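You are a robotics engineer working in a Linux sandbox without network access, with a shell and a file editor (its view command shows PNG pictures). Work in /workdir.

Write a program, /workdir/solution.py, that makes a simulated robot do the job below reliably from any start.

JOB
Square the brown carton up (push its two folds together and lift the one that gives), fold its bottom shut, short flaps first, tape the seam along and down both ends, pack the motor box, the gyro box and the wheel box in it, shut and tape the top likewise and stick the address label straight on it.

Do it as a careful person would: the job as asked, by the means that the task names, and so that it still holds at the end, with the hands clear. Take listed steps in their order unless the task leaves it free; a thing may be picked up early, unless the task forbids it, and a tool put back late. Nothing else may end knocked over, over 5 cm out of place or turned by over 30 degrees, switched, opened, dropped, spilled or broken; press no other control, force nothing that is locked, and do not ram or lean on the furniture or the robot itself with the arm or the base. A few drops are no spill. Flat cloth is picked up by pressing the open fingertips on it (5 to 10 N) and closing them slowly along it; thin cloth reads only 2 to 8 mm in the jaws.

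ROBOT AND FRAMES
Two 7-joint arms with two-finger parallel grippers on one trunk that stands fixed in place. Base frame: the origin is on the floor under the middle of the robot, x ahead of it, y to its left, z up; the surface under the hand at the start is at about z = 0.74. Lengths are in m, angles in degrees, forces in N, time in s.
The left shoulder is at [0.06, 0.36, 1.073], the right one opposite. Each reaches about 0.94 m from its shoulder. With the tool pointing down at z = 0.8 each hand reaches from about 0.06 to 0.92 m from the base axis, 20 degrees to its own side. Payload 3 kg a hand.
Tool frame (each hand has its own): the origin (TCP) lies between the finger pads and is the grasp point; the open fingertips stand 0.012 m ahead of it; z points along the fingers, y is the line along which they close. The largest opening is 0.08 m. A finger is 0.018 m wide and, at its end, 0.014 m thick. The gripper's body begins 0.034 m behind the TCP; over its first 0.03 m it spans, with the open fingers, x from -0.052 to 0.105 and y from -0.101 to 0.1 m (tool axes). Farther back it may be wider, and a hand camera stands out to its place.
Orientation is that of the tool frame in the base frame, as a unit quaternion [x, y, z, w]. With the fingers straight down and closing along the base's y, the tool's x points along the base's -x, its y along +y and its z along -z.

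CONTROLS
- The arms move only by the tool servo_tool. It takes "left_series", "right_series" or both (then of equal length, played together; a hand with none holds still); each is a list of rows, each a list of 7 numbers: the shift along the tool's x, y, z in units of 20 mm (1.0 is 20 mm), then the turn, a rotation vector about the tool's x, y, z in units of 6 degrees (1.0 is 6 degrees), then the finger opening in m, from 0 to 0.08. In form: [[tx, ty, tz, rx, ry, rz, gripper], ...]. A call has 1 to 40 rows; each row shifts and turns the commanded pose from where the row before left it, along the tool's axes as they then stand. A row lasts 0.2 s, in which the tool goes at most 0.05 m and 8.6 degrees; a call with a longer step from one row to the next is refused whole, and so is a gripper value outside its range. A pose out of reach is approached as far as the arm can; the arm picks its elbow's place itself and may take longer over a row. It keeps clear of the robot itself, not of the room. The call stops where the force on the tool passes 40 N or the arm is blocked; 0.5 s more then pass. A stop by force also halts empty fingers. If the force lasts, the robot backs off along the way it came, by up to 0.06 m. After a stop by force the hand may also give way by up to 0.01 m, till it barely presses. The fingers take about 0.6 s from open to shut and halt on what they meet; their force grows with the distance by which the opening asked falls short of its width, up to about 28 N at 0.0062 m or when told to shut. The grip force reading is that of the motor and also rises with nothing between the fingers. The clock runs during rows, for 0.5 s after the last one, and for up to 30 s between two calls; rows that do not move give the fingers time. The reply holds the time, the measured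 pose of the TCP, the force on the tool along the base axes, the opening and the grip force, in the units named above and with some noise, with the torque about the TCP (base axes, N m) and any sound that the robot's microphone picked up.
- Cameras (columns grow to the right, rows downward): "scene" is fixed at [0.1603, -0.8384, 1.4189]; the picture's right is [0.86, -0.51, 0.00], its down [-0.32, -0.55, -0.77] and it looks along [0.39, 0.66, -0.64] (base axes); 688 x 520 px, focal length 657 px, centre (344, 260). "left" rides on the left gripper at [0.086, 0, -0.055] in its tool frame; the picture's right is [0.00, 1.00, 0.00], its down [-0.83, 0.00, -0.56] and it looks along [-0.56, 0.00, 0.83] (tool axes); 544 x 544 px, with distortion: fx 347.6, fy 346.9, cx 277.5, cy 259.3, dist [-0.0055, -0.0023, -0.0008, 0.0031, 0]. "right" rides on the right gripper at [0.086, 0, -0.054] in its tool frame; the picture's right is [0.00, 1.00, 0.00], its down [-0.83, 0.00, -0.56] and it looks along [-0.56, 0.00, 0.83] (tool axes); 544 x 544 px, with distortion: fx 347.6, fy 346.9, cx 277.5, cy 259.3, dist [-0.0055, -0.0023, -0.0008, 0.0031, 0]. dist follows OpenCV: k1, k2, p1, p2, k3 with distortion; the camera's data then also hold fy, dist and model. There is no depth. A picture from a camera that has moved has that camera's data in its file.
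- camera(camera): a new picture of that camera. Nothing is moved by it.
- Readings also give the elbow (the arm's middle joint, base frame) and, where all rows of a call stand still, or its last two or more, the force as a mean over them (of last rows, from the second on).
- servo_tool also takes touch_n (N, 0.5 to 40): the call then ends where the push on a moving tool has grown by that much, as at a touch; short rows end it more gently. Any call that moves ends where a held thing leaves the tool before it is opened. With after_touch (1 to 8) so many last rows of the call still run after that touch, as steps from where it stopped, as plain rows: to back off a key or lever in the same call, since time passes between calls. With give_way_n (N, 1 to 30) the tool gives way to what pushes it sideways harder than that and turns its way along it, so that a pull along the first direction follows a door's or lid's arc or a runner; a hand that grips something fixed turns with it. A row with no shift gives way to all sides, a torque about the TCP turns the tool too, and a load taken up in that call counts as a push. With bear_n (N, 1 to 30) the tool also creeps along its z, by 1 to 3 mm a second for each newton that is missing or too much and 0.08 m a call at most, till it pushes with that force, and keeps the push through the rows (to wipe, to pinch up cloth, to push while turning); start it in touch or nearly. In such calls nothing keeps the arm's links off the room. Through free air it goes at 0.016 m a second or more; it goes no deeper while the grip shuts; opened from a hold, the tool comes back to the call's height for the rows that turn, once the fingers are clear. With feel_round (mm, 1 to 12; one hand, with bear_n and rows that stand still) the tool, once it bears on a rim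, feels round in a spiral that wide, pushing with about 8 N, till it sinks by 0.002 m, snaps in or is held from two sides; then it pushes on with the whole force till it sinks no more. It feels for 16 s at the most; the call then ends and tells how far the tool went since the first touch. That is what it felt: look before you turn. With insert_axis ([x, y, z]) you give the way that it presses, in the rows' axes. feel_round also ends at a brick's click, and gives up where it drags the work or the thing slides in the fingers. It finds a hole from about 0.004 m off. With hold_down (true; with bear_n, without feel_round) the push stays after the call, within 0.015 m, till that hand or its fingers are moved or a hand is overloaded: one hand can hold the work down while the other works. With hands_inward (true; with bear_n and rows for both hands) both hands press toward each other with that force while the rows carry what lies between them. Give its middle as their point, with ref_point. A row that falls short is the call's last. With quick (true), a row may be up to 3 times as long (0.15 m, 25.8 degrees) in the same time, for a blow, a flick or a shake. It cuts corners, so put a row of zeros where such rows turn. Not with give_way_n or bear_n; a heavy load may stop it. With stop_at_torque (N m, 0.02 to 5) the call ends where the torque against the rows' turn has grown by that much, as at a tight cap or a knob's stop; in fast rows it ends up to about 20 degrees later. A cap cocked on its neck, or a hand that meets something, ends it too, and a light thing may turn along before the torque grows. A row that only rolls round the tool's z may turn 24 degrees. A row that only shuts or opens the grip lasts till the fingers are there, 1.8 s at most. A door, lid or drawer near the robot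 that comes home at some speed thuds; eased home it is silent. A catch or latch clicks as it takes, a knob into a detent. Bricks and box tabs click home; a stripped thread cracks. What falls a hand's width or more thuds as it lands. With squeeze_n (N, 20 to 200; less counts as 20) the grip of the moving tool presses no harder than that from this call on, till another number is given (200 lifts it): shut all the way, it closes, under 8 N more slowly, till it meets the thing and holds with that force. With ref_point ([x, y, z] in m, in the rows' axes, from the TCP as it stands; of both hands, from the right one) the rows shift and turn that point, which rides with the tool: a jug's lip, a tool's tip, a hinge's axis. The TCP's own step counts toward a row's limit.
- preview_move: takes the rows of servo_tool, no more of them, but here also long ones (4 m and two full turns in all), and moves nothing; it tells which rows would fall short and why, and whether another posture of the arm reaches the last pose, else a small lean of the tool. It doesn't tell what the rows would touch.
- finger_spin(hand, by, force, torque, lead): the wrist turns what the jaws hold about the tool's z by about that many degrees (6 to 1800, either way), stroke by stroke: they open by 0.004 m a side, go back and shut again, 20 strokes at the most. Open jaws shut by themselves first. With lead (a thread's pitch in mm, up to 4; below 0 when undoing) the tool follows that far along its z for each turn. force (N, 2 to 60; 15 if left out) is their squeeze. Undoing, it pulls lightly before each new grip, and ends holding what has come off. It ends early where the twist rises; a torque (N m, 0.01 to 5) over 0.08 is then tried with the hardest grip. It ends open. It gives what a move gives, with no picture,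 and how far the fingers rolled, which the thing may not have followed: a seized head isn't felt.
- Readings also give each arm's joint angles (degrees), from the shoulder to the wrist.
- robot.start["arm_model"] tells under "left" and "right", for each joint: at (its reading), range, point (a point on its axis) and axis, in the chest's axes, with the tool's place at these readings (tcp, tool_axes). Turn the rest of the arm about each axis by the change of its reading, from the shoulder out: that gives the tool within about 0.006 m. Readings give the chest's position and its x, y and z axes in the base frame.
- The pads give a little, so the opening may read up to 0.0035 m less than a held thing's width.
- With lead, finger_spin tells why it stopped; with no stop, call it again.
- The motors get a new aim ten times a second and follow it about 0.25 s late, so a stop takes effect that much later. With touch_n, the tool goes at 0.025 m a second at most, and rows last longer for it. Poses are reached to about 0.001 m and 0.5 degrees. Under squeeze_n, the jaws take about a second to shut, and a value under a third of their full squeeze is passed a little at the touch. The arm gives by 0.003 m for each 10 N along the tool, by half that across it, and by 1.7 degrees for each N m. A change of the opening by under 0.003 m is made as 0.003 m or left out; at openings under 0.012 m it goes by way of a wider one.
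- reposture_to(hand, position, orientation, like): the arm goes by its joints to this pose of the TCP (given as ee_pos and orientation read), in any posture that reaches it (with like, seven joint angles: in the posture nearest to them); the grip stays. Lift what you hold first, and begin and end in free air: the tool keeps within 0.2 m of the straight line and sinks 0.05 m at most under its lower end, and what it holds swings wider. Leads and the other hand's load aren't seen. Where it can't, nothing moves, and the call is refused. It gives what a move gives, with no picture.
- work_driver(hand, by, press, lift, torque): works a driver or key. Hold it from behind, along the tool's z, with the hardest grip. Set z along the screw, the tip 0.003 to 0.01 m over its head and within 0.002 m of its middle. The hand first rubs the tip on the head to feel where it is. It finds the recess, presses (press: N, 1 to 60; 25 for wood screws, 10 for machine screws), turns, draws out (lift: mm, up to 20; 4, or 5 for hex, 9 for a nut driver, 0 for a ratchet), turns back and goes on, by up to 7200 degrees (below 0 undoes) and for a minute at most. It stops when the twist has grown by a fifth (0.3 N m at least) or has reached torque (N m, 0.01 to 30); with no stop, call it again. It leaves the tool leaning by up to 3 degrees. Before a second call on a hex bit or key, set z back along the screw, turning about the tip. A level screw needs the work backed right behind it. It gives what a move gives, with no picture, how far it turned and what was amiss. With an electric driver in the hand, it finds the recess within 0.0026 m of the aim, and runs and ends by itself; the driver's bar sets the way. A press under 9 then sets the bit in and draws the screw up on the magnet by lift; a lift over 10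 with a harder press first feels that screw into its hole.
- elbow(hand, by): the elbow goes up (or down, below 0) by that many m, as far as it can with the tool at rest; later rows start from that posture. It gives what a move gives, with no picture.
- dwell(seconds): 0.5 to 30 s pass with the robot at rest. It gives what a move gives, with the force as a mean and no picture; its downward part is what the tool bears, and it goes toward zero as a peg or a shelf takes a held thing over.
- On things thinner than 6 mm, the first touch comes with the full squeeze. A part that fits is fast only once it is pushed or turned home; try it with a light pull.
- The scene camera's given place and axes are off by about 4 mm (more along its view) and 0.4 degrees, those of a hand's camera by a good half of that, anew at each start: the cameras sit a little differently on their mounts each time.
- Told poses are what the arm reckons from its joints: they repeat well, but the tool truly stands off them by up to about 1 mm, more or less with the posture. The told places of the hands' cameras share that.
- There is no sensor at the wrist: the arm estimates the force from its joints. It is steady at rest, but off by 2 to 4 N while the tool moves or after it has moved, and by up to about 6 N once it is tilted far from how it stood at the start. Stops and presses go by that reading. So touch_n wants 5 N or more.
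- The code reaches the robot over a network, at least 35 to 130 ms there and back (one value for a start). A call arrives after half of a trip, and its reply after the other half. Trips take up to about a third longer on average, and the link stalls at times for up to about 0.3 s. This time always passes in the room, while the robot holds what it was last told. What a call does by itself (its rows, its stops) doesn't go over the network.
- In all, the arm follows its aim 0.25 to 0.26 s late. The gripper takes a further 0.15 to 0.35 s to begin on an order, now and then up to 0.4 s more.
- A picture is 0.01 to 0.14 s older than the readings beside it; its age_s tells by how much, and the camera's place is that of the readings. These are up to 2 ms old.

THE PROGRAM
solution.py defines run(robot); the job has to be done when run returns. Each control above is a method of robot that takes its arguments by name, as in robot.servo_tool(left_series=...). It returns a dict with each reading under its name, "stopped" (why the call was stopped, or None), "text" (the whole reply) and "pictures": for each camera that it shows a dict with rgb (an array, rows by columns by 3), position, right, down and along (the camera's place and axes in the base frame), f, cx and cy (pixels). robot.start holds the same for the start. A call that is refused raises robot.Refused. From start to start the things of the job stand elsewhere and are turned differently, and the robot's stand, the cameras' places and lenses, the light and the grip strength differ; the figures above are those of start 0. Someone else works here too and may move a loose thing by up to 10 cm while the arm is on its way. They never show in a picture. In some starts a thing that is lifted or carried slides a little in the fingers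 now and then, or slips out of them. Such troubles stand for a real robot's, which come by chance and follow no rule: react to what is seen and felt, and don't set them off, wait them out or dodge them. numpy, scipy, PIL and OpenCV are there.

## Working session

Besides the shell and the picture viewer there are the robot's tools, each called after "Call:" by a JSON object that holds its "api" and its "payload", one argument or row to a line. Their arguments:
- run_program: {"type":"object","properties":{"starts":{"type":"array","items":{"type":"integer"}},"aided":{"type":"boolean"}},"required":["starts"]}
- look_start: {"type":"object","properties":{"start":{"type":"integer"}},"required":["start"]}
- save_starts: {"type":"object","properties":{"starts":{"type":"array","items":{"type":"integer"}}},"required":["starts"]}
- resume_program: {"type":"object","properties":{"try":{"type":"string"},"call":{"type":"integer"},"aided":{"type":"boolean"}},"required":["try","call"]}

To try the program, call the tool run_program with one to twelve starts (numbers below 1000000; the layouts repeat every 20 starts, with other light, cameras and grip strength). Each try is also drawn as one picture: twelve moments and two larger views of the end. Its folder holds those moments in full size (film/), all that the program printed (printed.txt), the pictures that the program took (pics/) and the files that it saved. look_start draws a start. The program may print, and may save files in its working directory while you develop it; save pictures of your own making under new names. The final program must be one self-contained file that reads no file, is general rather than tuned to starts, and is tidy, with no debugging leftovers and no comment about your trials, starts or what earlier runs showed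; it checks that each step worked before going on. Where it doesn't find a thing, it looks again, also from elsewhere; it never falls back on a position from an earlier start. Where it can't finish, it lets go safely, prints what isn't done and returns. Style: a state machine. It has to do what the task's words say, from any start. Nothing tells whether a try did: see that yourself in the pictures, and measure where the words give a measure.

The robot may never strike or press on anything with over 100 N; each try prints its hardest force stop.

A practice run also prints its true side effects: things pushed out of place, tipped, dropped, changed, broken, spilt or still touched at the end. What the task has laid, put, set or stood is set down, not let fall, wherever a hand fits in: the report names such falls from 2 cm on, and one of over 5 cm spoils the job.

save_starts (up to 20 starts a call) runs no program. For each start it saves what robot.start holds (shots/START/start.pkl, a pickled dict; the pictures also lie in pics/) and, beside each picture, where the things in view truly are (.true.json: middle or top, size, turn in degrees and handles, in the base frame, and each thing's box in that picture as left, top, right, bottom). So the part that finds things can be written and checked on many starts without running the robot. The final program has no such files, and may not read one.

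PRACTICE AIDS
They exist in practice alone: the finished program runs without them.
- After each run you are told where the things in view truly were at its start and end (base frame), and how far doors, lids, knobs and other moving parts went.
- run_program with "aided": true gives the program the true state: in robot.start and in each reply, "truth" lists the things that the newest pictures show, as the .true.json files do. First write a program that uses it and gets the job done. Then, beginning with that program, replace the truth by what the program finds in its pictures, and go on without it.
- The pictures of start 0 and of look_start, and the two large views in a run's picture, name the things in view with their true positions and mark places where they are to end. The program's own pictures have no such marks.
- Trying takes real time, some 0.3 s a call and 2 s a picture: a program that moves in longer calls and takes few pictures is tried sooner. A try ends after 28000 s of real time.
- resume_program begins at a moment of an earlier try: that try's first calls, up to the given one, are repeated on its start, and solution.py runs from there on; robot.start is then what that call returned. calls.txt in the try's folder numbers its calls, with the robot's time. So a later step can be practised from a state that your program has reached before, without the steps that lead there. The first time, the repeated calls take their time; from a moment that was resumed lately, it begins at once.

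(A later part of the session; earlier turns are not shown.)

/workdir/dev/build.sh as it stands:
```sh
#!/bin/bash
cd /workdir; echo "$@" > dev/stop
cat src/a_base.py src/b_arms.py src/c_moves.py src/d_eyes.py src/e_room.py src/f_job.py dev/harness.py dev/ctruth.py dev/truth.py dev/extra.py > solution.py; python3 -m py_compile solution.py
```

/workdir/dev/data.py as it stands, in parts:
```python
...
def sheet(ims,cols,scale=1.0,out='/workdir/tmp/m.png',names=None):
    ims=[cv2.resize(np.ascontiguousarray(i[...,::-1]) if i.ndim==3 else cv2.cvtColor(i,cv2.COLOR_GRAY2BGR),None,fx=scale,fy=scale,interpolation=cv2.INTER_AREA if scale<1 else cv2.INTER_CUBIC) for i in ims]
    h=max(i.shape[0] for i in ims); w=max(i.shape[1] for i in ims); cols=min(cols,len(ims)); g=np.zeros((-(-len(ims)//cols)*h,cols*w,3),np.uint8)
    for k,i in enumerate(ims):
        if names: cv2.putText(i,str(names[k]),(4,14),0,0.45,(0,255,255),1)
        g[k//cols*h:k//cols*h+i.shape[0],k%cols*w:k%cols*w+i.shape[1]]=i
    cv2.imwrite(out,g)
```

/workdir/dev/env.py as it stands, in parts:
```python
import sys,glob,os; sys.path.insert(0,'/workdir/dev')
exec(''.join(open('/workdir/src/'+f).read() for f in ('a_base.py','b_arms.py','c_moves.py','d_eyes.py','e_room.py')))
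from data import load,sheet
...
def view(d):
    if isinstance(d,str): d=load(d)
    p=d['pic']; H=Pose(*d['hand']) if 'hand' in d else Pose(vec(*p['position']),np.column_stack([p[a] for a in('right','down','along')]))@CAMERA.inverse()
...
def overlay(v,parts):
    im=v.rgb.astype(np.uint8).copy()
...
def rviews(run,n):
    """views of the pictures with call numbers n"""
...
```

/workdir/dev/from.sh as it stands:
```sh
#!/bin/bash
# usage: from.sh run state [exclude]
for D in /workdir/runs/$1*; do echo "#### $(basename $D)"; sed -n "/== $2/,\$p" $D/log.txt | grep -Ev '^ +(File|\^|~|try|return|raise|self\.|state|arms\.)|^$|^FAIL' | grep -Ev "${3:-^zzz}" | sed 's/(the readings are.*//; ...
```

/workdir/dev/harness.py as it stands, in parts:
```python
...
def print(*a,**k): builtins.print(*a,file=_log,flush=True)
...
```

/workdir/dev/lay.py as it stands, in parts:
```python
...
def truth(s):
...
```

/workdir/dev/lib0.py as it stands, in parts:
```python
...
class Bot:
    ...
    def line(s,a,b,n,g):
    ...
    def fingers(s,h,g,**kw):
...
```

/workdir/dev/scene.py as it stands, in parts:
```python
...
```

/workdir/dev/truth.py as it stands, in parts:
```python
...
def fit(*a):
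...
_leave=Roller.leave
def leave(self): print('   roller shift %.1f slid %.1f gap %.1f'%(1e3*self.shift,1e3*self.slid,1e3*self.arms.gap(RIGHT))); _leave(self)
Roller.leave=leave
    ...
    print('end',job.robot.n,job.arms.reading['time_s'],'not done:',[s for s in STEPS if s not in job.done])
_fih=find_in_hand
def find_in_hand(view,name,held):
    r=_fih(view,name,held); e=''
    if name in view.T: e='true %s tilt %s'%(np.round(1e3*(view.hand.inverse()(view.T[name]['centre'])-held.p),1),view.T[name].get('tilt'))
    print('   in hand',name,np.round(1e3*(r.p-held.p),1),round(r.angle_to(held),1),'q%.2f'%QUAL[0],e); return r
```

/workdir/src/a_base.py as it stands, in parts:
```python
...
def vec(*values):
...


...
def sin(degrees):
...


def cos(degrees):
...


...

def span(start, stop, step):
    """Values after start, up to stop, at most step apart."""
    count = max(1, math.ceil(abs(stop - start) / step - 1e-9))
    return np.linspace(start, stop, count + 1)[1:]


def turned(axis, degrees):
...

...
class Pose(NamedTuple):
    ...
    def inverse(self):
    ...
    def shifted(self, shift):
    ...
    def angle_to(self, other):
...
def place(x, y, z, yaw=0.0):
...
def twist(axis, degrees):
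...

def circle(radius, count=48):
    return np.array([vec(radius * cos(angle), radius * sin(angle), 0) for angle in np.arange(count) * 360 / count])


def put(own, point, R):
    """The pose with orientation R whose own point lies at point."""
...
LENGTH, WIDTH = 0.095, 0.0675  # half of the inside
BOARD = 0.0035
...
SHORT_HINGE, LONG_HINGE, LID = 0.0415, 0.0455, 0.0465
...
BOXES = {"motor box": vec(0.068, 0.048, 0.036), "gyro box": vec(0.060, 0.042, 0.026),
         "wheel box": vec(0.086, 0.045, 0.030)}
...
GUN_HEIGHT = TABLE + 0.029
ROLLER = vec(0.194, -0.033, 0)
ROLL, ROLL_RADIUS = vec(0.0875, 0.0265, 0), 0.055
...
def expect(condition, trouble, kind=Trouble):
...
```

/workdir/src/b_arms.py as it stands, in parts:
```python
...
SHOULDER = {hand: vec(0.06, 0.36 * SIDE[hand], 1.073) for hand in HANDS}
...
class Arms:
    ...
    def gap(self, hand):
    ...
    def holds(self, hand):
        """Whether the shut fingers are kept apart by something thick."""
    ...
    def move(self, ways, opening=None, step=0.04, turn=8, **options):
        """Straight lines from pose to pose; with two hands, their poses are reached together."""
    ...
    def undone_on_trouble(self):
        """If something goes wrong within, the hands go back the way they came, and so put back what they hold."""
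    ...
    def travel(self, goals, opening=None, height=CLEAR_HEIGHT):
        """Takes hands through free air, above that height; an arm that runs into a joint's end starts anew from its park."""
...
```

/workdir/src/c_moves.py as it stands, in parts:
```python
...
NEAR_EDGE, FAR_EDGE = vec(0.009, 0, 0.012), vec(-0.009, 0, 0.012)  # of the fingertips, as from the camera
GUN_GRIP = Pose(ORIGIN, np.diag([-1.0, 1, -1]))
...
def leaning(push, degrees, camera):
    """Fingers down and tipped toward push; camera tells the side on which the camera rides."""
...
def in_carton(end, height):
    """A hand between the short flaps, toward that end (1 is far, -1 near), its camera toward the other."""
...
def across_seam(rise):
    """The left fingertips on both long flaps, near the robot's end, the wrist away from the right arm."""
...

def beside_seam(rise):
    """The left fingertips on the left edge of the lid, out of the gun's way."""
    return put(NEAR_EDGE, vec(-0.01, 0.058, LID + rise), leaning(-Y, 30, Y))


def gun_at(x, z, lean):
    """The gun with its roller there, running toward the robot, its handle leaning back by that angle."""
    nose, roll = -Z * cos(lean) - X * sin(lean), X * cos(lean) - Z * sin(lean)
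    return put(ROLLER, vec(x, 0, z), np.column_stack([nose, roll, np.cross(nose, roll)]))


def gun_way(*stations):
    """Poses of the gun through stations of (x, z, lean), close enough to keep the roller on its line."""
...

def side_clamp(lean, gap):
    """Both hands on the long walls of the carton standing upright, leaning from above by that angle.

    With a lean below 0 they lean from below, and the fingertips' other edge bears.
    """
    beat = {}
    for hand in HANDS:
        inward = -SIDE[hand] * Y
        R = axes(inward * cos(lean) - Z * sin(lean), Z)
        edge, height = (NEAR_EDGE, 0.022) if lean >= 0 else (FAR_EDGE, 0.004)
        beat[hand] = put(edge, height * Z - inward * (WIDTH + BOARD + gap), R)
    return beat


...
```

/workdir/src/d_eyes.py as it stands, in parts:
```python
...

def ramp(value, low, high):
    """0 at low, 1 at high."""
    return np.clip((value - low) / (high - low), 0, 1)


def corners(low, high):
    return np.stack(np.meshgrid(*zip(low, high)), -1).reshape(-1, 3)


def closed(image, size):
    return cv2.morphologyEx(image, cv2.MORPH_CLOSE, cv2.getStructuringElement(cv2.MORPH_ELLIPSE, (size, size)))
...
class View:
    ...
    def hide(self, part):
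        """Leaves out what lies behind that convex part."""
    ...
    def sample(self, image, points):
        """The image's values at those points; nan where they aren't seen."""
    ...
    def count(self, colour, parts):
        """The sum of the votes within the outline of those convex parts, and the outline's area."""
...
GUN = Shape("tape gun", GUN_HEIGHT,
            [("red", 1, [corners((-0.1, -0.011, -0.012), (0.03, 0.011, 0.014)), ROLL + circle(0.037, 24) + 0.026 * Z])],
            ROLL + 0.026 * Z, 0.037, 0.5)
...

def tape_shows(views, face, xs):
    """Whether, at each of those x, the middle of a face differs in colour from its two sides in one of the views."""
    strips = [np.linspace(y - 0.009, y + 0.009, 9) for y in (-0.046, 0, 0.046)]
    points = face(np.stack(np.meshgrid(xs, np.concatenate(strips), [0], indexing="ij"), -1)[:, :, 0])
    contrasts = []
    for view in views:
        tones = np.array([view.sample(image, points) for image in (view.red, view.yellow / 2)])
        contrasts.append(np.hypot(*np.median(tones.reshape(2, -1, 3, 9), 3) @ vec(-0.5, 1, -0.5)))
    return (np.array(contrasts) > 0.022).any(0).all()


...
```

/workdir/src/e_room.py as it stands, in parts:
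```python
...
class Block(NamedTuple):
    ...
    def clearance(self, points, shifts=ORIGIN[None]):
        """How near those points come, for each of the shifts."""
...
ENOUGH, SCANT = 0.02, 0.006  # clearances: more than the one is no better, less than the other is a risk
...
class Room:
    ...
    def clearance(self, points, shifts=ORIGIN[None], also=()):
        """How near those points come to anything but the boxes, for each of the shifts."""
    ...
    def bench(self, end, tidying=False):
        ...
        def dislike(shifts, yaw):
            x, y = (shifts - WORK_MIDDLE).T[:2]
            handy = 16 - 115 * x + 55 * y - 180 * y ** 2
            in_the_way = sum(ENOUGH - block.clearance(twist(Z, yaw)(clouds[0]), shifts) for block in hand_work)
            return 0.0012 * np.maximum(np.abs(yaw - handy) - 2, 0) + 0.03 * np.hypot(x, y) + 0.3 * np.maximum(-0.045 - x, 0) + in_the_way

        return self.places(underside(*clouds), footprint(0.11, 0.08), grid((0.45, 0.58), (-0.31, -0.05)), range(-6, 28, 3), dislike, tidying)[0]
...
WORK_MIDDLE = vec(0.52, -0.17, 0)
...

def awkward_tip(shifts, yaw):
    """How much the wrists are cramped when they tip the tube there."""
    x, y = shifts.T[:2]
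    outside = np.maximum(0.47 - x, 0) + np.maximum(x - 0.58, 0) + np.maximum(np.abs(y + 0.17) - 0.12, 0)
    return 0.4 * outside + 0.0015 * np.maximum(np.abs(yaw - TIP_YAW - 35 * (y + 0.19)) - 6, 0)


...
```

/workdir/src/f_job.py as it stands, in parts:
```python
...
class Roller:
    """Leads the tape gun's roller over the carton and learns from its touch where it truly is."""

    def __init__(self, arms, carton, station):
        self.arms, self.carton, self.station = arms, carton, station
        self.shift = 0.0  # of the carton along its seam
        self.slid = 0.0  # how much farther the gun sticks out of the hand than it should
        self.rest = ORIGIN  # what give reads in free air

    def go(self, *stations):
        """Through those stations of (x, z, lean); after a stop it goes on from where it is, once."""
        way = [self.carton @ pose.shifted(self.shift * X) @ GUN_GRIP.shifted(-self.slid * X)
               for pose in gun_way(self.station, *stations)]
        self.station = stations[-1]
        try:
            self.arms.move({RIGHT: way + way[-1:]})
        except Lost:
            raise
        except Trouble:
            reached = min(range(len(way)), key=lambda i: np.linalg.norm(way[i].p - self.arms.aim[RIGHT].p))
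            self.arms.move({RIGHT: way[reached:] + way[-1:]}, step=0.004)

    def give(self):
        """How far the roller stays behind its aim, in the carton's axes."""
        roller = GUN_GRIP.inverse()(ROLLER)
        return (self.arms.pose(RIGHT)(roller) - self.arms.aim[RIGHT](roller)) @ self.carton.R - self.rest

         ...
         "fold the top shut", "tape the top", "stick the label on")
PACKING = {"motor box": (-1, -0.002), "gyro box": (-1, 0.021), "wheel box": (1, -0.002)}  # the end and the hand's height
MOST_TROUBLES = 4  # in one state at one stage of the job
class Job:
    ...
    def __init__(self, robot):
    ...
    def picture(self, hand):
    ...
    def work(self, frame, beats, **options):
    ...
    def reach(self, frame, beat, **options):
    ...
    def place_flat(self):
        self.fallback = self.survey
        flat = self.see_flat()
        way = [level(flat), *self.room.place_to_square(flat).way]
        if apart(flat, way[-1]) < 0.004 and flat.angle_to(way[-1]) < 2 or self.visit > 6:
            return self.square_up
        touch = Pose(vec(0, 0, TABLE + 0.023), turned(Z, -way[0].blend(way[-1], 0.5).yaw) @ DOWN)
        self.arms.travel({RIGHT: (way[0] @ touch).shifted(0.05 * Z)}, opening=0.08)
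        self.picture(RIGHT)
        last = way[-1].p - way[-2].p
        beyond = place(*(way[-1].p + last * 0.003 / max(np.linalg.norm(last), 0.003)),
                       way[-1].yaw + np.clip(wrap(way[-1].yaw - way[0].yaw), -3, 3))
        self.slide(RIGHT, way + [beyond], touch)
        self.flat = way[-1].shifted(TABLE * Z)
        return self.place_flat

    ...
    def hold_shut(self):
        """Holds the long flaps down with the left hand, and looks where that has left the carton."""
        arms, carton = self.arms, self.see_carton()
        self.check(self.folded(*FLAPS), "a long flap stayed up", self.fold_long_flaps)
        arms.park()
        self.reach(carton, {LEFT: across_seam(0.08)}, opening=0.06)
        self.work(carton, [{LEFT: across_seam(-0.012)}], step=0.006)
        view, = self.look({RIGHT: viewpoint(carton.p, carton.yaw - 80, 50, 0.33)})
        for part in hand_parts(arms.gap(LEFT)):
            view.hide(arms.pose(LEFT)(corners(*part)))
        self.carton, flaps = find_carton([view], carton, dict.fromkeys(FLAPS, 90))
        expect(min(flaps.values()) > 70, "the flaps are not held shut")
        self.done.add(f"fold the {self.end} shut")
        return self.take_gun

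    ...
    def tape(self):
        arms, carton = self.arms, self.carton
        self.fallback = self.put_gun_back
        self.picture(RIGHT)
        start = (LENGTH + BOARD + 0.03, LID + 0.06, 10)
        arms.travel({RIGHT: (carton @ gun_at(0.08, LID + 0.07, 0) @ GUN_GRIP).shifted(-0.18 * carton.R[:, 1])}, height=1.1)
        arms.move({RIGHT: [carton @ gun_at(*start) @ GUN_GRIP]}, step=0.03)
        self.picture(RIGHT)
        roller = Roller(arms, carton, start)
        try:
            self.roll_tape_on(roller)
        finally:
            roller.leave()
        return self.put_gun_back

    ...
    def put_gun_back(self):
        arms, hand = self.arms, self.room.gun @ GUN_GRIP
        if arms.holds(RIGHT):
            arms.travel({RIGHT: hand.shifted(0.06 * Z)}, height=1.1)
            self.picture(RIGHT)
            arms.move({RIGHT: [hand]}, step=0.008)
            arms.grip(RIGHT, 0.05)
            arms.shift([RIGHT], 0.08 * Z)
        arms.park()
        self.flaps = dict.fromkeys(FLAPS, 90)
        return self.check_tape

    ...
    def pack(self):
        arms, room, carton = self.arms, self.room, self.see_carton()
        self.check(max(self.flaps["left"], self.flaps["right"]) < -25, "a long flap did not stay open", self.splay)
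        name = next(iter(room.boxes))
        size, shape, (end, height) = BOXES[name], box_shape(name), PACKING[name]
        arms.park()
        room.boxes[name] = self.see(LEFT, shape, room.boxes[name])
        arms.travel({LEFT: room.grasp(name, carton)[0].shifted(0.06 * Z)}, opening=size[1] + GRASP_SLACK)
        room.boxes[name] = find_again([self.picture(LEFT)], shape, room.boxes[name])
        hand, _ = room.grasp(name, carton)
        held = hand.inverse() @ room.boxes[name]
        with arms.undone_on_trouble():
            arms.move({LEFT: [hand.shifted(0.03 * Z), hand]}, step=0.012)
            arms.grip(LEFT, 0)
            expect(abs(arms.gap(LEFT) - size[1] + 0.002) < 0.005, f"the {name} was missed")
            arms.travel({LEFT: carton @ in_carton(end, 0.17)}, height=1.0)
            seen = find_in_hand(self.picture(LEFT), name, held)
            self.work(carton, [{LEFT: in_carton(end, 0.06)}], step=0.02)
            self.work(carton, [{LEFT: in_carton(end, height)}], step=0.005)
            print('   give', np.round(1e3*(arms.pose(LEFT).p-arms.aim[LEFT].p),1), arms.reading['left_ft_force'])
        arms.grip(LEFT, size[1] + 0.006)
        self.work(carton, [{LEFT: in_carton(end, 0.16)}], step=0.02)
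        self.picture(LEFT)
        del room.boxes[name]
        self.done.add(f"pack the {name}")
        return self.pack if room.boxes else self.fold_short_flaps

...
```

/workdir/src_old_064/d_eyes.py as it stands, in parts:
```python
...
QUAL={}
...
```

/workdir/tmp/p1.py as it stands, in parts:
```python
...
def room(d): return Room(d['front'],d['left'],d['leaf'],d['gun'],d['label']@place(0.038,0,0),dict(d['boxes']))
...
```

```bash
cd /workdir; dev/from.sh 074_start43 take_gun 'SOUND.*snap' | head -50; ls runs/074_start43 runs/074_start43/pics | head -80
```

```text
#### 074_start43
== take_gun call 159 t=336
   161 tape gun at 0.385 -0.509 -7  q0.95
   163 tape gun at 0.385 -0.510 -7 err   1.9   0.5   0.1 q0.88
== tape call 167 t=350
   gun in hand [1. 1. 4.] [ 0. -0. -4.]
   roller shift -16.6 slid 0.0 gap 23.0
tape: the roller did not find the carton
  193 t=389  l[0.465 -0.224 0.914] F[-2 -0 18] g60.1 j4=108| r[0.526 -0.334 1.173] F[-1 -0 -1] g21.8 j4=119|  bbf=90.5 fbf=90.6 lbf=97.6 lw=87.1 rbf=97.3 | C [0.509, -0.1
      l [ 46  31   7 108 -45  15  55] elbow [0.21 0.18 1.3 ]
      r [-27   6   4 119  69 117  50] elbow [ 0.16 -0.41  1.38]
end 193 389.2 not done: ['tape the bottom', 'pack the motor box', 'pack the gyro box', 'pack the wheel box', 'fold the top shut', 'tape the top', 'stick the label on']
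runs/074_start43:
calls.txt
ck_001_survey.pkl
ck_009_make_room.pkl
ck_018_make_room.pkl
ck_020_place_flat.pkl
ck_029_place_flat.pkl
ck_038_place_flat.pkl
ck_047_place_flat.pkl
ck_050_square_up.pkl
ck_067_place_tube.pkl
ck_081_place_tube.pkl
ck_095_place_tube.pkl
ck_099_stand_up.pkl
ck_112_turn_to_bench.pkl
ck_123_turn_to_bench.pkl
ck_127_fold_short_flaps.pkl
ck_138_fold_long_flaps.pkl
ck_150_hold_shut.pkl
ck_159_take_gun.pkl
ck_167_tape.pkl
data
film
film.png
log.txt
pics
printed.txt
solution.py

runs/074_start43/pics:
000_left.json
000_left.png
000_right.json
000_right.png
000_scene.json
000_scene.png
003_left.json
003_left.png
004_right.json
004_right.png
007_left.json
007_left.png
008_right.json
008_right.png
013_left.json
013_left.png
020_left.json
020_left.png
026_right.json
026_right.png
029_right.json
029_right.png
038_right.json
038_right.png
040_right.json
040_right.png
049_right.json
049_right.png
051_right.json
051_right.png
060_right.json
060_right.png
064_left.json
064_left.png
065_right.json
065_right.png
087_left.json
087_left.png
088_right.json
088_right.png
104_left.json
104_left.png
105_right.json
105_right.png
120_left.json
120_left.png
121_right.json
121_right.png
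140_left.json
140_left.png
```

```bash
cd /workdir; python3 - <<'E'
import re
def sub(f,a,b,n=1):
    s=open(f).read(); assert s.count(a)>=1,(f,a); open(f,'w').write(s.replace(a,b) if n==0 else s.replace(a,b,n))
open('dev/sub.py','w').write('''def sub(f,a,b):
    f='/workdir/src/'+f; s=open(f).read(); assert s.count(a)==1,(f,s.count(a),a); open(f,'w').write(s.replace(a,b))
def cut(f,a,b,new):
    f='/workdir/src/'+f; s=open(f).read(); assert s.count(a)==1,(f,s.count(a),a); i=s.index(a); j=s.index(b,i+1) if b else len(s); open(f,'w').write(s[:i]+new+s[j:])
''')
E
ls runs/074_start4*/data | grep -i 'tape_right\|gun_back_right\|take_gun' | head -50; cat dev/harness.py | head -80
```

```text
139_take_gun_right.pkl
141_take_gun_right.pkl
146_tape_right.pkl
149_tape_right.pkl
175_put_gun_back_right.pkl
184_check_tape_right.pkl
187_check_tape_right.pkl
119_take_gun_right.pkl
121_take_gun_right.pkl
126_tape_right.pkl
129_tape_right.pkl
153_put_gun_back_right.pkl
162_check_tape_right.pkl
165_check_tape_right.pkl
285_take_gun_right.pkl
287_take_gun_right.pkl
292_tape_right.pkl
295_tape_right.pkl
161_take_gun_right.pkl
163_take_gun_right.pkl
168_tape_right.pkl
171_tape_right.pkl
131_take_gun_right.pkl
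133_take_gun_right.pkl
138_tape_right.pkl
141_tape_right.pkl

# ================= dev harness
import pickle, glob, builtins, sys, os, traceback, time as _time
np.set_printoptions(suppress=True,linewidth=200,precision=4)
_log=open('log.txt','w')
def print(*a,**k): builtins.print(*a,file=_log,flush=True)
class Spy:
    def __init__(s,r): s.r=r; s.start=r.start; s.n=0; s.state=''; s.T={}
    def __getattr__(s,k):
        f=getattr(s.r,k)
        if not callable(f) or k in('preview_move','Refused'): return f
        def g(*a,**kw):
            s.n+=1; r=f(*a,**kw); s.reply=r
            if k=='camera':
                T={t['name'].replace('brown carton','C').strip():t for t in r.get('truth',[]) if 'centre' in t}
                pic=r['pictures'][kw['camera']]
                if getattr(s,'keep',True):
                    os.makedirs('data',exist_ok=True)
                    c=kw['camera']; A=s.job.arms; s.T.update(T); s.last=T
                    pickle.dump(dict(T=T,state=s.state,cam=c,hand=tuple(A.pose(c)) if c in HANDS else None,gap=A.gap(c) if c in HANDS else 0,err=s.job.mount_errors.get(c),white=s.job.whites.get(c),carton=tuple(s.job.carton or ()),pic={k:v for k,v in pic.items() if k!='rgb'},png=cv2.imencode('.png',pic['rgb'])[1]),open('data/%03d_%s_%s.pkl'%(s.n,s.state,kw['camera']),'wb'))
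            else:
                extra=[l for l in r['text'].split('\n') if ('out of reach' in l or 'itself' in l)]
                if r['stopped'] and 'changed by' not in r['stopped']: print('   STOP',s.n,r['stopped'][:300])
                snd=[r[k] for k in r if 'heard' in k and r[k] and (VERB or str(r[k]).replace('rip','').strip(', '))]
                if snd and getattr(s,'sounds',True): print('   SOUND',s.n,snd)
                if extra: print('   NOTE',s.n,str(extra)[:300])
            return r
        return g
def tline(T):
    s=''
    for n,t in sorted(T.items()):
        if n.startswith('C ') and 'now' in t and abs(t['now'])>1.6 and n not in('C back wall',) and not(n=='C right wall' and 'C left wall' in T): s+=' %s=%g'%(''.join(w[0] for w in n.split()[1:]),t['now'])
    if 'C' in T: s+=' | C %s yaw %s tilt %s'%(T['C']['centre'],T['C']['yaw'],T['C']['tilt'])
    return s
def peek(job,*cams,tag=''):
    L=job.arms.reading; f=lambda v,n:' '.join('%.*f'%(n,x) for x in v); T={}
    job.robot.keep=False
    for c in (cams or ('left','right')):
        if c: T.update({t['name'].replace('brown carton','C').strip():t for t in job.robot.camera(camera=c).get('truth',[]) if 'centre' in t})
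    job.robot.keep=True
    print('  %d t=%.0f %s'%(job.robot.n,L['time_s'],tag),*['%s[%s] F[%s] g%.1f j4=%.0f|'%(h[0],f(L[h+'_ee_pos'],3),f(L[h+'_ft_force'],0),1000*L[h+'_finger_gap'],L[h+'_joint angles'][3]) for h in HANDS],*[L[k] for k in L if 'heard' in k],tline(T))
    return T
def joints(job):
    L=job.arms.reading
    for h in HANDS: print('     ',h[0],np.round(L[h+'_joint angles']).astype(int),'elbow',np.round(L[h+'_elbow'],2))
def plain(o):
    if isinstance(o,Pose): return ('__pose__',o.p,o.R)
    if isinstance(o,Counter): return o
    if isinstance(o,dict): return {k:plain(v) for k,v in o.items()}
    if type(o) in(list,tuple): return type(o)(plain(v) for v in o)
    if type(o).__name__ in('Room',): return ('__obj__',type(o).__name__,plain(o.__dict__))
    return o
def unplain(o):
    if type(o) is tuple and len(o)==3 and isinstance(o[0],str):
        if o[0]=='__pose__': return Pose(o[1],o[2])
        if o[0]=='__obj__': x=object.__new__(globals()[o[1]]); x.__dict__.update(unplain(o[2])); return x
    if isinstance(o,Counter): return o
    if isinstance(o,dict): return {k:unplain(v) for k,v in o.items()}
    if type(o) in(list,tuple): return type(o)(unplain(v) for v in o)
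    return o
def mark(job,name):
    L=job.arms.reading
    job.arms.dwell(0.5); L=job.arms.reading
    pickle.dump(dict(t=L['time_s'],p=np.r_[L['left_ee_pos'],L['right_ee_pos']],state=name,n=job.robot.n,
        job=plain({k:v for k,v in job.__dict__.items() if k not in('robot','arms') and not callable(v) or isinstance(v,Pose)}),arms=plain(dict(aim=job.arms.aim,opening=job.arms.opening))),open('ck_%03d_%s.pkl'%(job.robot.n,name),'wb'))
    print('==',name,'call',job.robot.n,'t=%.0f'%L['time_s']); job.robot.state=name
def resume(job):
    st=job.robot.start
    if st['time_s']==0: return None
    key=np.r_[st['left_ee_pos'],st['right_ee_pos']]
    for f in sorted(glob.glob('/workdir/runs/*/ck_*_*.pkl'),reverse=True):
        c=pickle.load(open(f,'rb'))
        if 'job' in c and abs(c['t']-st['time_s'])<0.35 and np.abs(c['p']-key).max()<0.0015:
            job.__dict__.update(unplain(c['job'])); job.arms.__dict__.update(unplain(c['arms'])); job.robot.n=c['n']; print('resumed',f); job.robot.state=c['state']
            return getattr(job,c['state'])
    raise RuntimeError('no checkpoint')
```

```bash
cd /workdir; cat > tmp/g1.py <<'E'
exec(open('/workdir/dev/env.py').read())
body=corners((-0.1, -0.011, -0.012), (0.03, 0.011, 0.014))
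held=GUN_GRIP.inverse()
ims=[];names=[]
for run,ns in (('074_start40',(146,149,175)),('074_start42',(126,129,153,292,295)),('074_start43',(168,171)),('074_start44',(138,141))):
    for n,v in zip(ns,rviews(run,ns)):
        pose=lambda x,z,p: Pose(vec(x,0,z),turned(Y,p))@held
        def m(z,p,y,x=0): return [('red',1,[(v.hand@pose(x,z,p).shifted(y*Y))(body)])]
        val,q=fit([v],m,[(0,p,0) for p in range(-20,21,5)],(0.003,3,0.002))
        g=v.T.get('red tape gun'); a,b=1e3*v.hand.inverse()(g['centre'])-vec(-52,17,0),1e3*v.hand.inverse()(g['handles'][0])-vec(42,0,0)
        print(run,n,'z %.1f pitch %.1f y %.1f q%.2f'%(1e3*val[0],val[1],1e3*val[2],q),'true',np.round(a,1),np.round(b,1),'pitch %.1f'%math.degrees((a[2]-b[2])/94))
        ims.append(overlay(v,m(*val)[0][2])); names.append('%s %d'%(run[-2:],n))
sheet(ims[:1]+ims[3:4]+ims[8:10],4,0.7,names=names[:1]+names[3:4]+names[8:10])
E
OMP_NUM_THREADS=1 python3 tmp/g1.py
```

```text
074_start40 146 z 5.1 pitch 1.9 y 0.5 q0.87 true [ 1.   0.4 -0.1] [0.1 0.4 0.3] pitch -0.2
074_start40 149 z 2.6 pitch -1.8 y -1.7 q0.88 true [ 0.9 -0.5  0.7] [ 0.4 -0.2  1. ] pitch -0.2
074_start40 175 z 7.4 pitch 4.4 y 0.3 q0.89 true [-0.9  0.3  0.6] [-0.8  0.4  0.2] pitch 0.2
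074_start42 126 z 2.0 pitch 0.1 y -0.8 q0.83 true [0.2 0.6 0.1] [-0.1  0.7  0.2] pitch -0.1
074_start42 129 z 2.3 pitch -0.1 y 0.0 q0.88 true [-0.1  0.1  0.3] [-0.7 -0.5  0.4] pitch -0.1
074_start42 153 z 1.7 pitch 0.2 y -0.9 q0.83 true [-0.3  0.2  0. ] [-0.5  0.5 -0.6] pitch 0.3
074_start42 292 z 1.9 pitch 0.1 y -0.7 q0.84 true [-0.1  0.6  0.4] [-0.8  0.3  0.3] pitch 0.1
074_start42 295 z 2.3 pitch -0.6 y -0.0 q0.88 true [ 0.1 -0.   1.2] [-0.6 -0.5  0.4] pitch 0.5
074_start43 168 z 7.6 pitch 3.9 y -0.1 q0.88 true [1.4 0.2 0.3] [ 1.  -0.5  0.3] pitch 0.0
074_start43 171 z 2.8 pitch 3.4 y -0.8 q0.88 true [0.9 0.6 3.9] [ 0.2 -0.1 -3.6] pitch 4.6
074_start44 138 z 1.7 pitch -0.1 y 0.5 q0.86 true [-1.3  0.8 -0.3] [-1.2  0.3 -0.3] pitch 0.0
074_start44 141 z 1.7 pitch -1.7 y 1.1 q0.88 true [0.5 0.1 1.3] [0.  0.2 1.4] pitch -0.1
```

View /workdir/tmp/m.png

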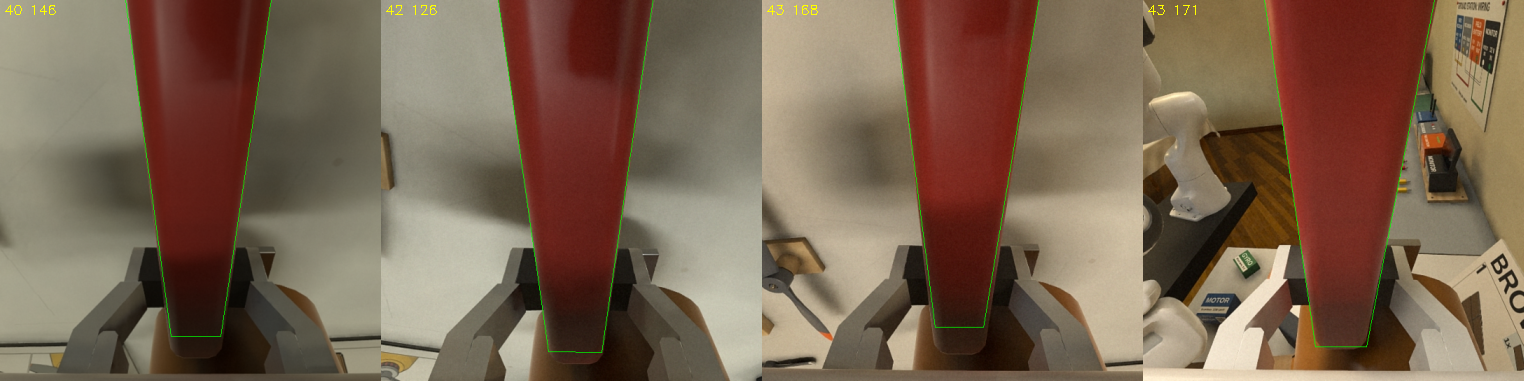

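```bash
cd /workdir; cat > tmp/g1.py <<'E'
exec(open('/workdir/dev/env.py').read())
held=GUN_GRIP.inverse()
def widths(v):
    xs,ys=np.linspace(0.08,0.025,12),np.linspace(-0.018,0.018,361)
    pts=np.stack(np.meshgrid(xs,ys,[-0.012],indexing='ij'),-1)[:,:,0]
    red=v.sample(v.red-np.maximum(v.yellow,0),v.hand(pts))
    w=[]
    for r in red:
        g=np.gradient(cv2.GaussianBlur(r[None],(0,0),2)[0])
        w.append(ys[180+np.nanargmin(g[180:])]-ys[np.nanargmax(g[:180])])
    w=np.array(w); eye=v.hand.inverse()(v.eye.p)
    P=eye+(np.c_[xs,0*xs,-0.012+0*xs]-eye)*(0.022/w)[:,None]
    from scipy.stats import theilslopes
    s,i,*_=theilslopes(P[:,2],P[:,0],method='joint')
    return 'z %.1f pitch %.1f'%(1e3*(i+0.012),-math.degrees(s)), np.round(1e3*w,1)
for run,ns in (('074_start40',(146,149,175)),('074_start42',(126,129,153,292,295)),('074_start43',(168,171)),('074_start44',(138,141))):
    for n,v in zip(ns,rviews(run,ns)):
        W=widths(v)
        body=corners((-0.1, -0.011, -0.012), (0.03, 0.011, 0.012))
        v.hide(v.hand(corners((-0.06,-0.04,-0.012),(0.022,0.04,-0.012))))
        pose=lambda x,z,p: Pose(vec(x,0,z),turned(Y,p))@held
        def m(z,p,y,x=0): return [('red',1,[(v.hand@pose(x,z,p).shifted(y*Y))(body)])]
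        val,q=fit([v],m,[(0,p,0) for p in range(-20,21,5)],(0.003,3,0.002))
        g=v.T.get('red tape gun'); a,b=1e3*v.hand.inverse()(g['centre'])-vec(-52,17,0),1e3*v.hand.inverse()(g['handles'][0])-vec(42,0,0)
        print(run,n,'z %.1f pitch %.1f y %.1f q%.2f'%(1e3*val[0],val[1],1e3*val[2],q),'true pitch %.1f'%math.degrees((a[2]-b[2])/94),*W)
E
OMP_NUM_THREADS=1 python3 tmp/g1.py
```

```text
074_start40 146 z -0.0 pitch -0.4 y 0.5 q0.80 true pitch -0.2 z 47.6 pitch 37.1 [21.5 21.6 21.7 21.6 21.7 21.7 21.7 21.6  7.1  2.2  4.9  3.2]
074_start40 149 z 2.1 pitch -0.7 y -1.7 q0.82 true pitch -0.2 z 41.0 pitch 32.2 [20.5 20.6 20.9 20.7 20.5 25.4 20.7 20.7  2.4  6.2  6.7  4.8]
074_start40 175 z 0.5 pitch 0.7 y 0.3 q0.81 true pitch 0.2 z 47.3 pitch 37.9 [22.  22.  22.  22.  22.  22.  21.9 21.8  3.1  4.1  4.9  2.7]
074_start42 126 z -0.1 pitch 0.0 y -0.8 q0.80 true pitch -0.1 z 43.6 pitch 35.0 [21.9 21.9 21.9 21.9 22.  21.9 21.9 21.9  0.9  4.9  3.9  4.1]
074_start42 129 z 0.4 pitch 0.0 y 0.1 q0.81 true pitch -0.1 z 44.8 pitch 36.0 [21.6 22.2 21.9 21.5 21.9 21.8 21.8 21.9  3.6  3.2  1.1  2.3]
074_start42 153 z -0.3 pitch 0.2 y -0.9 q0.79 true pitch 0.3 z 42.9 pitch 36.6 [22.2 22.1 22.2 22.1 22.2 22.1 22.1 22.   2.5  1.9  4.1  4.5]
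074_start42 292 z 0.1 pitch 0.3 y -0.7 q0.79 true pitch 0.1 z 43.2 pitch 35.8 [21.9 21.9 21.9 21.9 21.9 22.  21.8 21.8  5.6  0.6  3.5  4.3]
074_start42 295 z 1.1 pitch -0.0 y -0.0 q0.81 true pitch 0.5 z 45.0 pitch 36.1 [21.4 21.3 21.5 21.3 21.3 21.4 21.5 21.   4.4  1.6  4.2  1.1]
074_start43 168 z 0.9 pitch 0.5 y -0.1 q0.81 true pitch 0.0 z 44.4 pitch 36.6 [21.7 21.7 21.7 21.7 21.8 21.6 21.6 21.5  1.9  4.3  4.8  4.5]
074_start43 171 z 1.5 pitch 4.0 y -0.8 q0.83 true pitch 4.6 z 35.3 pitch 33.2 [24.3 24.1 24.1 27.8 23.4 23.6 23.  22.8  5.2  5.1  3.1  6.6]
074_start44 138 z 1.4 pitch 1.0 y 0.5 q0.81 true pitch 0.0 z 44.7 pitch 35.7 [21.9 21.8 21.8 21.8 21.7 21.8 21.9 21.7  2.8  4.4  4.8  3.9]
074_start44 141 z 1.1 pitch -0.7 y 1.1 q0.81 true pitch -0.1 z 46.3 pitch 35.5 [21.  21.1 21.1 21.2 21.2 21.1 21.5  6.2  5.   5.1  2.4  3.7]
```

```bash
cd /workdir; cat > tmp/ed.py <<'E'
exec(open('/workdir/dev/sub.py').read())
sub('d_eyes.py','''def ramp(value, low, high):
    """0 at low, 1 at high."""
    return np.clip((value - low) / (high - low), 0, 1)


def corners(low, high):
    return np.stack(np.meshgrid(*zip(low, high)), -1).reshape(-1, 3)


''','')
sub('a_base.py','''def span(start''','''def ramp(value, low, high):
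    """0 at low, 1 at high."""
    return np.clip((value - low) / (high - low), 0, 1)


def span(start''')
sub('a_base.py','''def circle(''','''def corners(low, high):
    return np.stack(np.meshgrid(*zip(low, high)), -1).reshape(-1, 3)


def circle(''')
sub('a_base.py','''ROLLER = vec(''','''HANDLE = corners((-0.1, -0.011, -0.012), (0.03, 0.011, 0.012))
ROLLER = vec(''')
cut('c_moves.py','def gun_at(','def side_clamp','''def gun_at(x, z, lean, skew=0.0):
    """The gun with its roller there, running toward the robot, its handle leaning back by that angle.

    The farther it leans, the more of the skew turns it to the left, about the roller's right end.
    """
    nose, roll = -Z * cos(lean) - X * sin(lean), X * cos(lean) - Z * sin(lean)
    R = turned(Z, skew * ramp(lean, -10, -45)) @ np.column_stack([nose, roll, np.cross(nose, roll)])
    return put(ROLLER + 0.025 * Z, vec(x, -0.025, z), R)


def close_stations(*stations):
    """Stations of (x, z, lean) on the way through those, close enough to keep the roller on its line."""
    found = []
    for start, stop in zip(stations, stations[1:]):
        start, stop = vec(*start), vec(*stop)
        size = max(math.hypot(*(stop - start)[:2]) / 0.007, abs(stop[2] - start[2]) / 3, 1)
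        found += [start + share * (stop - start) for share in span(0, 1, 1 / size)]
    return found


''')
sub('c_moves.py','''def beside_seam(''','''def across_far_end(rise):
    """The right fingertips on both long flaps alike, so that they don't turn the carton."""
    return put(NEAR_EDGE, vec(0.07, 0, LID + rise), leaning(-X, 30, -X))


def beside_seam(''')
sub('e_room.py','''            handy = 16 - 115 * x + 55 * y - 180 * y ** 2
            in_the_way = sum(ENOUGH - block.clearance(twist(Z, yaw)(clouds[0]), shifts) for block in hand_work)
            return 0.0012 * np.maximum(np.abs(yaw - handy) - 2, 0) + 0.03 * np.hypot(x, y) + 0.3 * np.maximum(-0.045 - x, 0) + in_the_way
''','''            spare = yaw - handy_yaw(shifts)
            askew = 0.0008 * np.maximum(np.abs(spare) - 2, 0) + 0.004 * np.maximum(-spare - (3 if end == "bottom" else 8), 0)
            near_end = shifts + turned(Z, yaw) @ (-LENGTH * X) - SHOULDER[RIGHT]
            cramped = np.maximum(0.35 - np.hypot(*near_end.T[:2]), 0) + 0.3 * np.maximum(-0.045 - x, 0)
            in_the_way = sum(ENOUGH - block.clearance(twist(Z, yaw)(clouds[0]), shifts) for block in hand_work)
            return askew + cramped + in_the_way + 0.03 * np.hypot(x, y)
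''')
sub('e_room.py','''def awkward_tip(''','''def handy_yaw(points):
    """The yaw of a seam there from which on the right arm has room for the gun at its near end."""
    x, y = (points - WORK_MIDDLE).T[:2]
    return 16 - 115 * x + 55 * y - 180 * y ** 2


def awkward_tip(''')
sub('d_eyes.py','''[("red", 1, [corners((-0.1, -0.011, -0.012), (0.03, 0.011, 0.014)), ROLL''','''[("red", 1, [HANDLE, ROLL''')
cut('d_eyes.py','def find_in_hand(','def tape_shows','''def find_slip(view, colour, body):
    """How far a body, given in the hand's frame, has slid and tipped between the fingers."""
    def slip(x, y, z, pitch):
        return Pose(vec(x, y, z), turned(Y, pitch))

    guesses = [(x, 0, z, pitch) for x in (0, -0.01, 0.01) for z in (0, 0.005) for pitch in range(-30, 31, 5)]
    values, quality = fit([view], lambda *values: [(colour, 1, [(view.hand @ slip(*values))(body)])], guesses, (0.004, 0.002, 0.003, 3))
    expect(quality > 0.15, "thing in the hand", Unseen)
    return slip(*values)


def find_gun_grip(view):
    """The hand's pose in the frame of the gun, by the well-lit part of the handle."""
    view.hide(view.hand(corners((-0.06, -0.04, -0.012), (0.022, 0.04, -0.012))))
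    slip = find_slip(view, "red", GUN_GRIP.inverse()(HANDLE))
    grip = GUN_GRIP @ Pose(slip.p * Z, slip.R).inverse()
    return grip if np.linalg.norm(grip.inverse()(ROLLER) - GUN_GRIP.inverse()(ROLLER)) > 0.006 else GUN_GRIP


''')
sub('f_job.py','''    def __init__(self, arms, carton, station):
        self.arms, self.carton, self.station = arms, carton, station
''','''    def __init__(self, arms, carton, grip, station):
        self.arms, self.carton, self.grip, self.station = arms, carton, grip, station
        self.skew = np.clip(handy_yaw(carton.p) - carton.yaw, 0, 12)
''')
sub('f_job.py','''        way = [self.carton @ pose.shifted(self.shift * X) @ GUN_GRIP.shifted(-self.slid * X)
               for pose in gun_way(self.station, *stations)]
''','''        way = [self.carton @ gun_at(*station, self.skew).shifted(self.shift * X) @ self.grip.shifted(-self.slid * X)
               for station in close_stations(self.station, *stations)]
''')
sub('f_job.py','roller = GUN_GRIP.inverse()(ROLLER)','roller = self.grip.inverse()(ROLLER)')
sub('f_job.py','''        self.reach(carton, {LEFT: across_seam(0.08)}, opening=0.06)
        self.work(carton, [{LEFT: across_seam(-0.012)}], step=0.006)
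''','''        self.reach(carton, {LEFT: across_seam(0.08), RIGHT: across_far_end(0.08)}, opening=0.06)
        self.work(carton, [{RIGHT: across_far_end(-0.004)}], step=0.007)
        self.work(carton, [{LEFT: across_seam(-0.012)}], step=0.007)
''')
cut('f_job.py','''        self.picture(RIGHT)
        start = (LENGTH''','''        try:
            self.roll_tape_on''','''        start = (LENGTH + BOARD + 0.03, LID + 0.06, 10)
        arms.travel({RIGHT: (carton @ gun_at(0.08, LID + 0.07, 0) @ GUN_GRIP).shifted(-0.18 * carton.R[:, 1])}, height=1.1)
        arms.move({RIGHT: [carton @ gun_at(*start) @ GUN_GRIP]}, step=0.03)
        grip = find_gun_grip(self.picture(RIGHT))
        expect(grip.angle_to(GUN_GRIP) < 12, "the tape gun has tipped in the fingers")
        roller = Roller(arms, carton, grip, start)
''')
cut('f_job.py','''        arms, hand = self.arms, self.room.gun @ GUN_GRIP''','''            arms.grip(RIGHT, 0.05)''','''        arms, gun = self.arms, self.room.gun
        if arms.holds(RIGHT):
            arms.travel({RIGHT: (gun @ GUN_GRIP).shifted(0.1 * Z)}, height=1.1)
            hand = gun @ (find_gun_grip(self.picture(RIGHT)) if self.visit < 3 else GUN_GRIP)
            arms.move({RIGHT: [hand.shifted(0.04 * Z)]}, step=0.02)
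            arms.move({RIGHT: [hand]}, step=0.007)
''')
sub('f_job.py','''PACKING = {"motor box": (-1, -0.002), "gyro box": (-1, 0.021), "wheel box": (1, -0.002)}''','''PACKING = {"motor box": (-1, 0.01), "gyro box": (-1, 0.0235), "wheel box": (1, 0.01)}''')
cut('f_job.py','''        held = hand.inverse() @ room.boxes[name]''','''        del room.boxes[name]''','''        body = (hand.inverse() @ room.boxes[name])(corners(-size / 2, size / 2))
        with arms.undone_on_trouble():
            arms.move({LEFT: [hand.shifted(0.03 * Z), hand]}, step=0.012)
            arms.grip(LEFT, 0)
            expect(abs(arms.gap(LEFT) - size[1] + 0.002) < 0.005, f"the {name} was missed")
            arms.travel({LEFT: carton @ in_carton(end, 0.17)}, height=1.0)
            slipped = find_slip(self.picture(LEFT), name, body)(body)
            slid, sunk = (slipped - body)[:, 0].mean(), slipped[:, 2].max() - body[:, 2].max()
            expect(abs(slid) < 0.016 and sunk < 0.02, f"the {name} has slid in the fingers")
            spot = carton @ place(end * np.clip(slid, -0.008, 0.008), 0, 0)
            self.work(spot, [{LEFT: in_carton(end, 0.06)}], step=0.02)
            self.work(spot, [{LEFT: in_carton(end, height + max(sunk - 0.005, 0))}], step=0.005)
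            print('   give', np.round(1e3*(arms.pose(LEFT).p-arms.aim[LEFT].p),1), arms.reading['left_ft_force'])
        arms.grip(LEFT, size[1] + 0.006)
        self.work(spot, [{LEFT: in_carton(end, 0.16)}], step=0.02)
        self.picture(LEFT)
''')
s=open('/workdir/dev/truth.py').read()
i=s.index('_fih=find_in_hand')
s=s[:i]+'''_fih=find_slip
def find_slip(view,name,body):
    r=_fih(view,name,body); e=''
    if name in view.T: e='true %s tilt %s'%(np.round(1e3*(view.hand.inverse()(view.T[name]['centre'])-body.mean(0)),1),view.T[name].get('tilt'))
    print('   in hand',name,np.round(1e3*(r(body)-body).mean(0),1),round(r.angle_to(twist(Z,0)),1),'q%.2f'%QUAL[0],e); return r
'''
s=s.replace("print('   roller shift %.1f slid %.1f gap %.1f'%(","print('   roller skew %.0f shift %.1f slid %.1f gap %.1f'%(self.skew,")
open('/workdir/dev/truth.py','w').write(s)
E
python3 tmp/ed.py && dev/build.sh trouble; cat > tmp/g2.py <<'E'
exec(open('/workdir/dev/env.py').read())
for run,ns in (('074_start40',(146,149,175)),('074_start42',(126,129,153,292,295)),('074_start43',(168,171)),('074_start44',(138,141))):
    for n,v in zip(ns,rviews(run,ns)):
        g=find_gun_grip(v); print(run,n,np.round(1e3*(g.inverse()(ROLLER)-GUN_GRIP.inverse()(ROLLER)),1),g.angle_to(GUN_GRIP))
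E
OMP_NUM_THREADS=1 python3 tmp/g2.py; ls runs/074_start40/data | grep pack
```

```text
074_start40 146 [0. 0. 0.] 0.0
074_start40 149 [0. 0. 0.] 0.0
074_start40 175 [0. 0. 0.] 0.0
074_start42 126 [0. 0. 0.] 0.0
074_start42 129 [0. 0. 0.] 0.0
074_start42 153 [0. 0. 0.] 0.0
074_start42 292 [0. 0. 0.] 0.0
074_start42 295 [0. 0. 0.] 0.0
074_start43 168 [0. 0. 0.] 0.0
074_start43 171 [ 0.9  0.  22. ] 5.544829902026708
074_start44 138 [0. 0. 0.] 0.0
074_start44 141 [0. 0. 6.] 0.905759291669671
215_pack_left.pkl
216_pack_right.pkl
219_pack_left.pkl
221_pack_left.pkl
225_pack_left.pkl
230_pack_left.pkl
233_pack_left.pkl
234_pack_right.pkl
238_pack_left.pkl
240_pack_left.pkl
244_pack_left.pkl
249_pack_left.pkl
252_pack_left.pkl
253_pack_right.pkl
257_pack_left.pkl
259_pack_left.pkl
263_pack_left.pkl
268_pack_left.pkl
```

```bash
cd /workdir; cat > tmp/ed.py <<'E'
exec(open('/workdir/dev/sub.py').read())
sub('d_eyes.py','''    grip = GUN_GRIP @ Pose(slip.p * Z, slip.R).inverse()
    return grip if np.linalg.norm(grip.inverse()(ROLLER) - GUN_GRIP.inverse()(ROLLER)) > 0.006 else GUN_GRIP
''','''    grip = GUN_GRIP @ Pose(slip.inverse().p * Z, slip.R.T)
    return grip if np.linalg.norm(grip.inverse()(ROLLER) - GUN_GRIP.inverse()(ROLLER)) > 0.007 else GUN_GRIP
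''')
E
python3 tmp/ed.py; dev/build.sh trouble; cat > tmp/g2.py <<'E'
exec(open('/workdir/dev/env.py').read())
for run,ns in (('074_start40',(146,149,175)),('074_start42',(126,129,153,292,295)),('074_start43',(168,171)),('074_start44',(138,141))):
    for n,v in zip(ns,rviews(run,ns)):
        find_gun_grip(v); slip=find_slip(v,'red',GUN_GRIP.inverse()(HANDLE)); g=GUN_GRIP @ Pose(slip.inverse().p * Z, slip.R.T); print(run,n,np.round(1e3*(g.inverse()(ROLLER)-GUN_GRIP.inverse()(ROLLER)),1),g.angle_to(GUN_GRIP))
ims=[]
for run in ('074_start40','074_start42'):
  ns=[int(f.split('/')[-1][:3]) for f in sorted(glob.glob('runs/%s/data/*pack_left.pkl'%run))][4::5]
  for name,(end,floor),v in zip(BOXES,((-1,0),(-1,0.036),(1,0)),rviews(run,ns)):
    box=v.carton@place(0.043*end,0,-LID+0.007+floor+BOXES[name][2]/2); body=box(corners(-BOXES[name]/2,BOXES[name]/2))
    c=v.count(name,[body]); print(run,name,c[0]/c[1],c[1], np.round(1e3*box.inverse()(v.T[name]['centre'])) if name in v.T else None); ims.append(overlay(v,[body]))
sheet(ims,6,0.5)
E
OMP_NUM_THREADS=1 python3 tmp/g2.py
```

```text
074_start40 146 [ 0.   0.  -1.3] 0.3738465641401634
074_start40 149 [-0.   0.   1.9] 0.22331107417993012
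074_start40 175 [0.  0.  4.3] 1.023815268320298
074_start42 126 [0.  0.  2.5] 0.5162518621122548
074_start42 129 [ 0.   0.  -0.6] 0.19542268432408566
074_start42 153 [0.  0.  0.5] 0.20756494574843573
074_start42 292 [0.  0.  0.9] 0.24566992609054547
074_start42 295 [-0.   0.   0.5] 0.13804354422862464
074_start43 168 [0.  0.  1.4] 0.20738732989411762
074_start43 171 [ 1.3  0.  22.3] 5.544829902026708
074_start44 138 [0.1 0.  5.2] 1.1248325780520667
074_start44 141 [0.1 0.  6.3] 0.905759291669671
074_start40 motor box 0.7383363354060859 7716 [ 2. -2.  0.]
074_start40 gyro box 0.9401044239912641 6938 [ 2. -1.  0.]
074_start40 wheel box 0.8517366203441353 8381 [ 1. -2.  0.]
074_start42 motor box 0.6451398638020128 7882 [ 4. -2.  0.]
074_start42 gyro box 0.9492762465566338 7098 [ 1. -1.  0.]
074_start42 wheel box 0.8519762913167798 8558 [ 1. -2.  0.]
```

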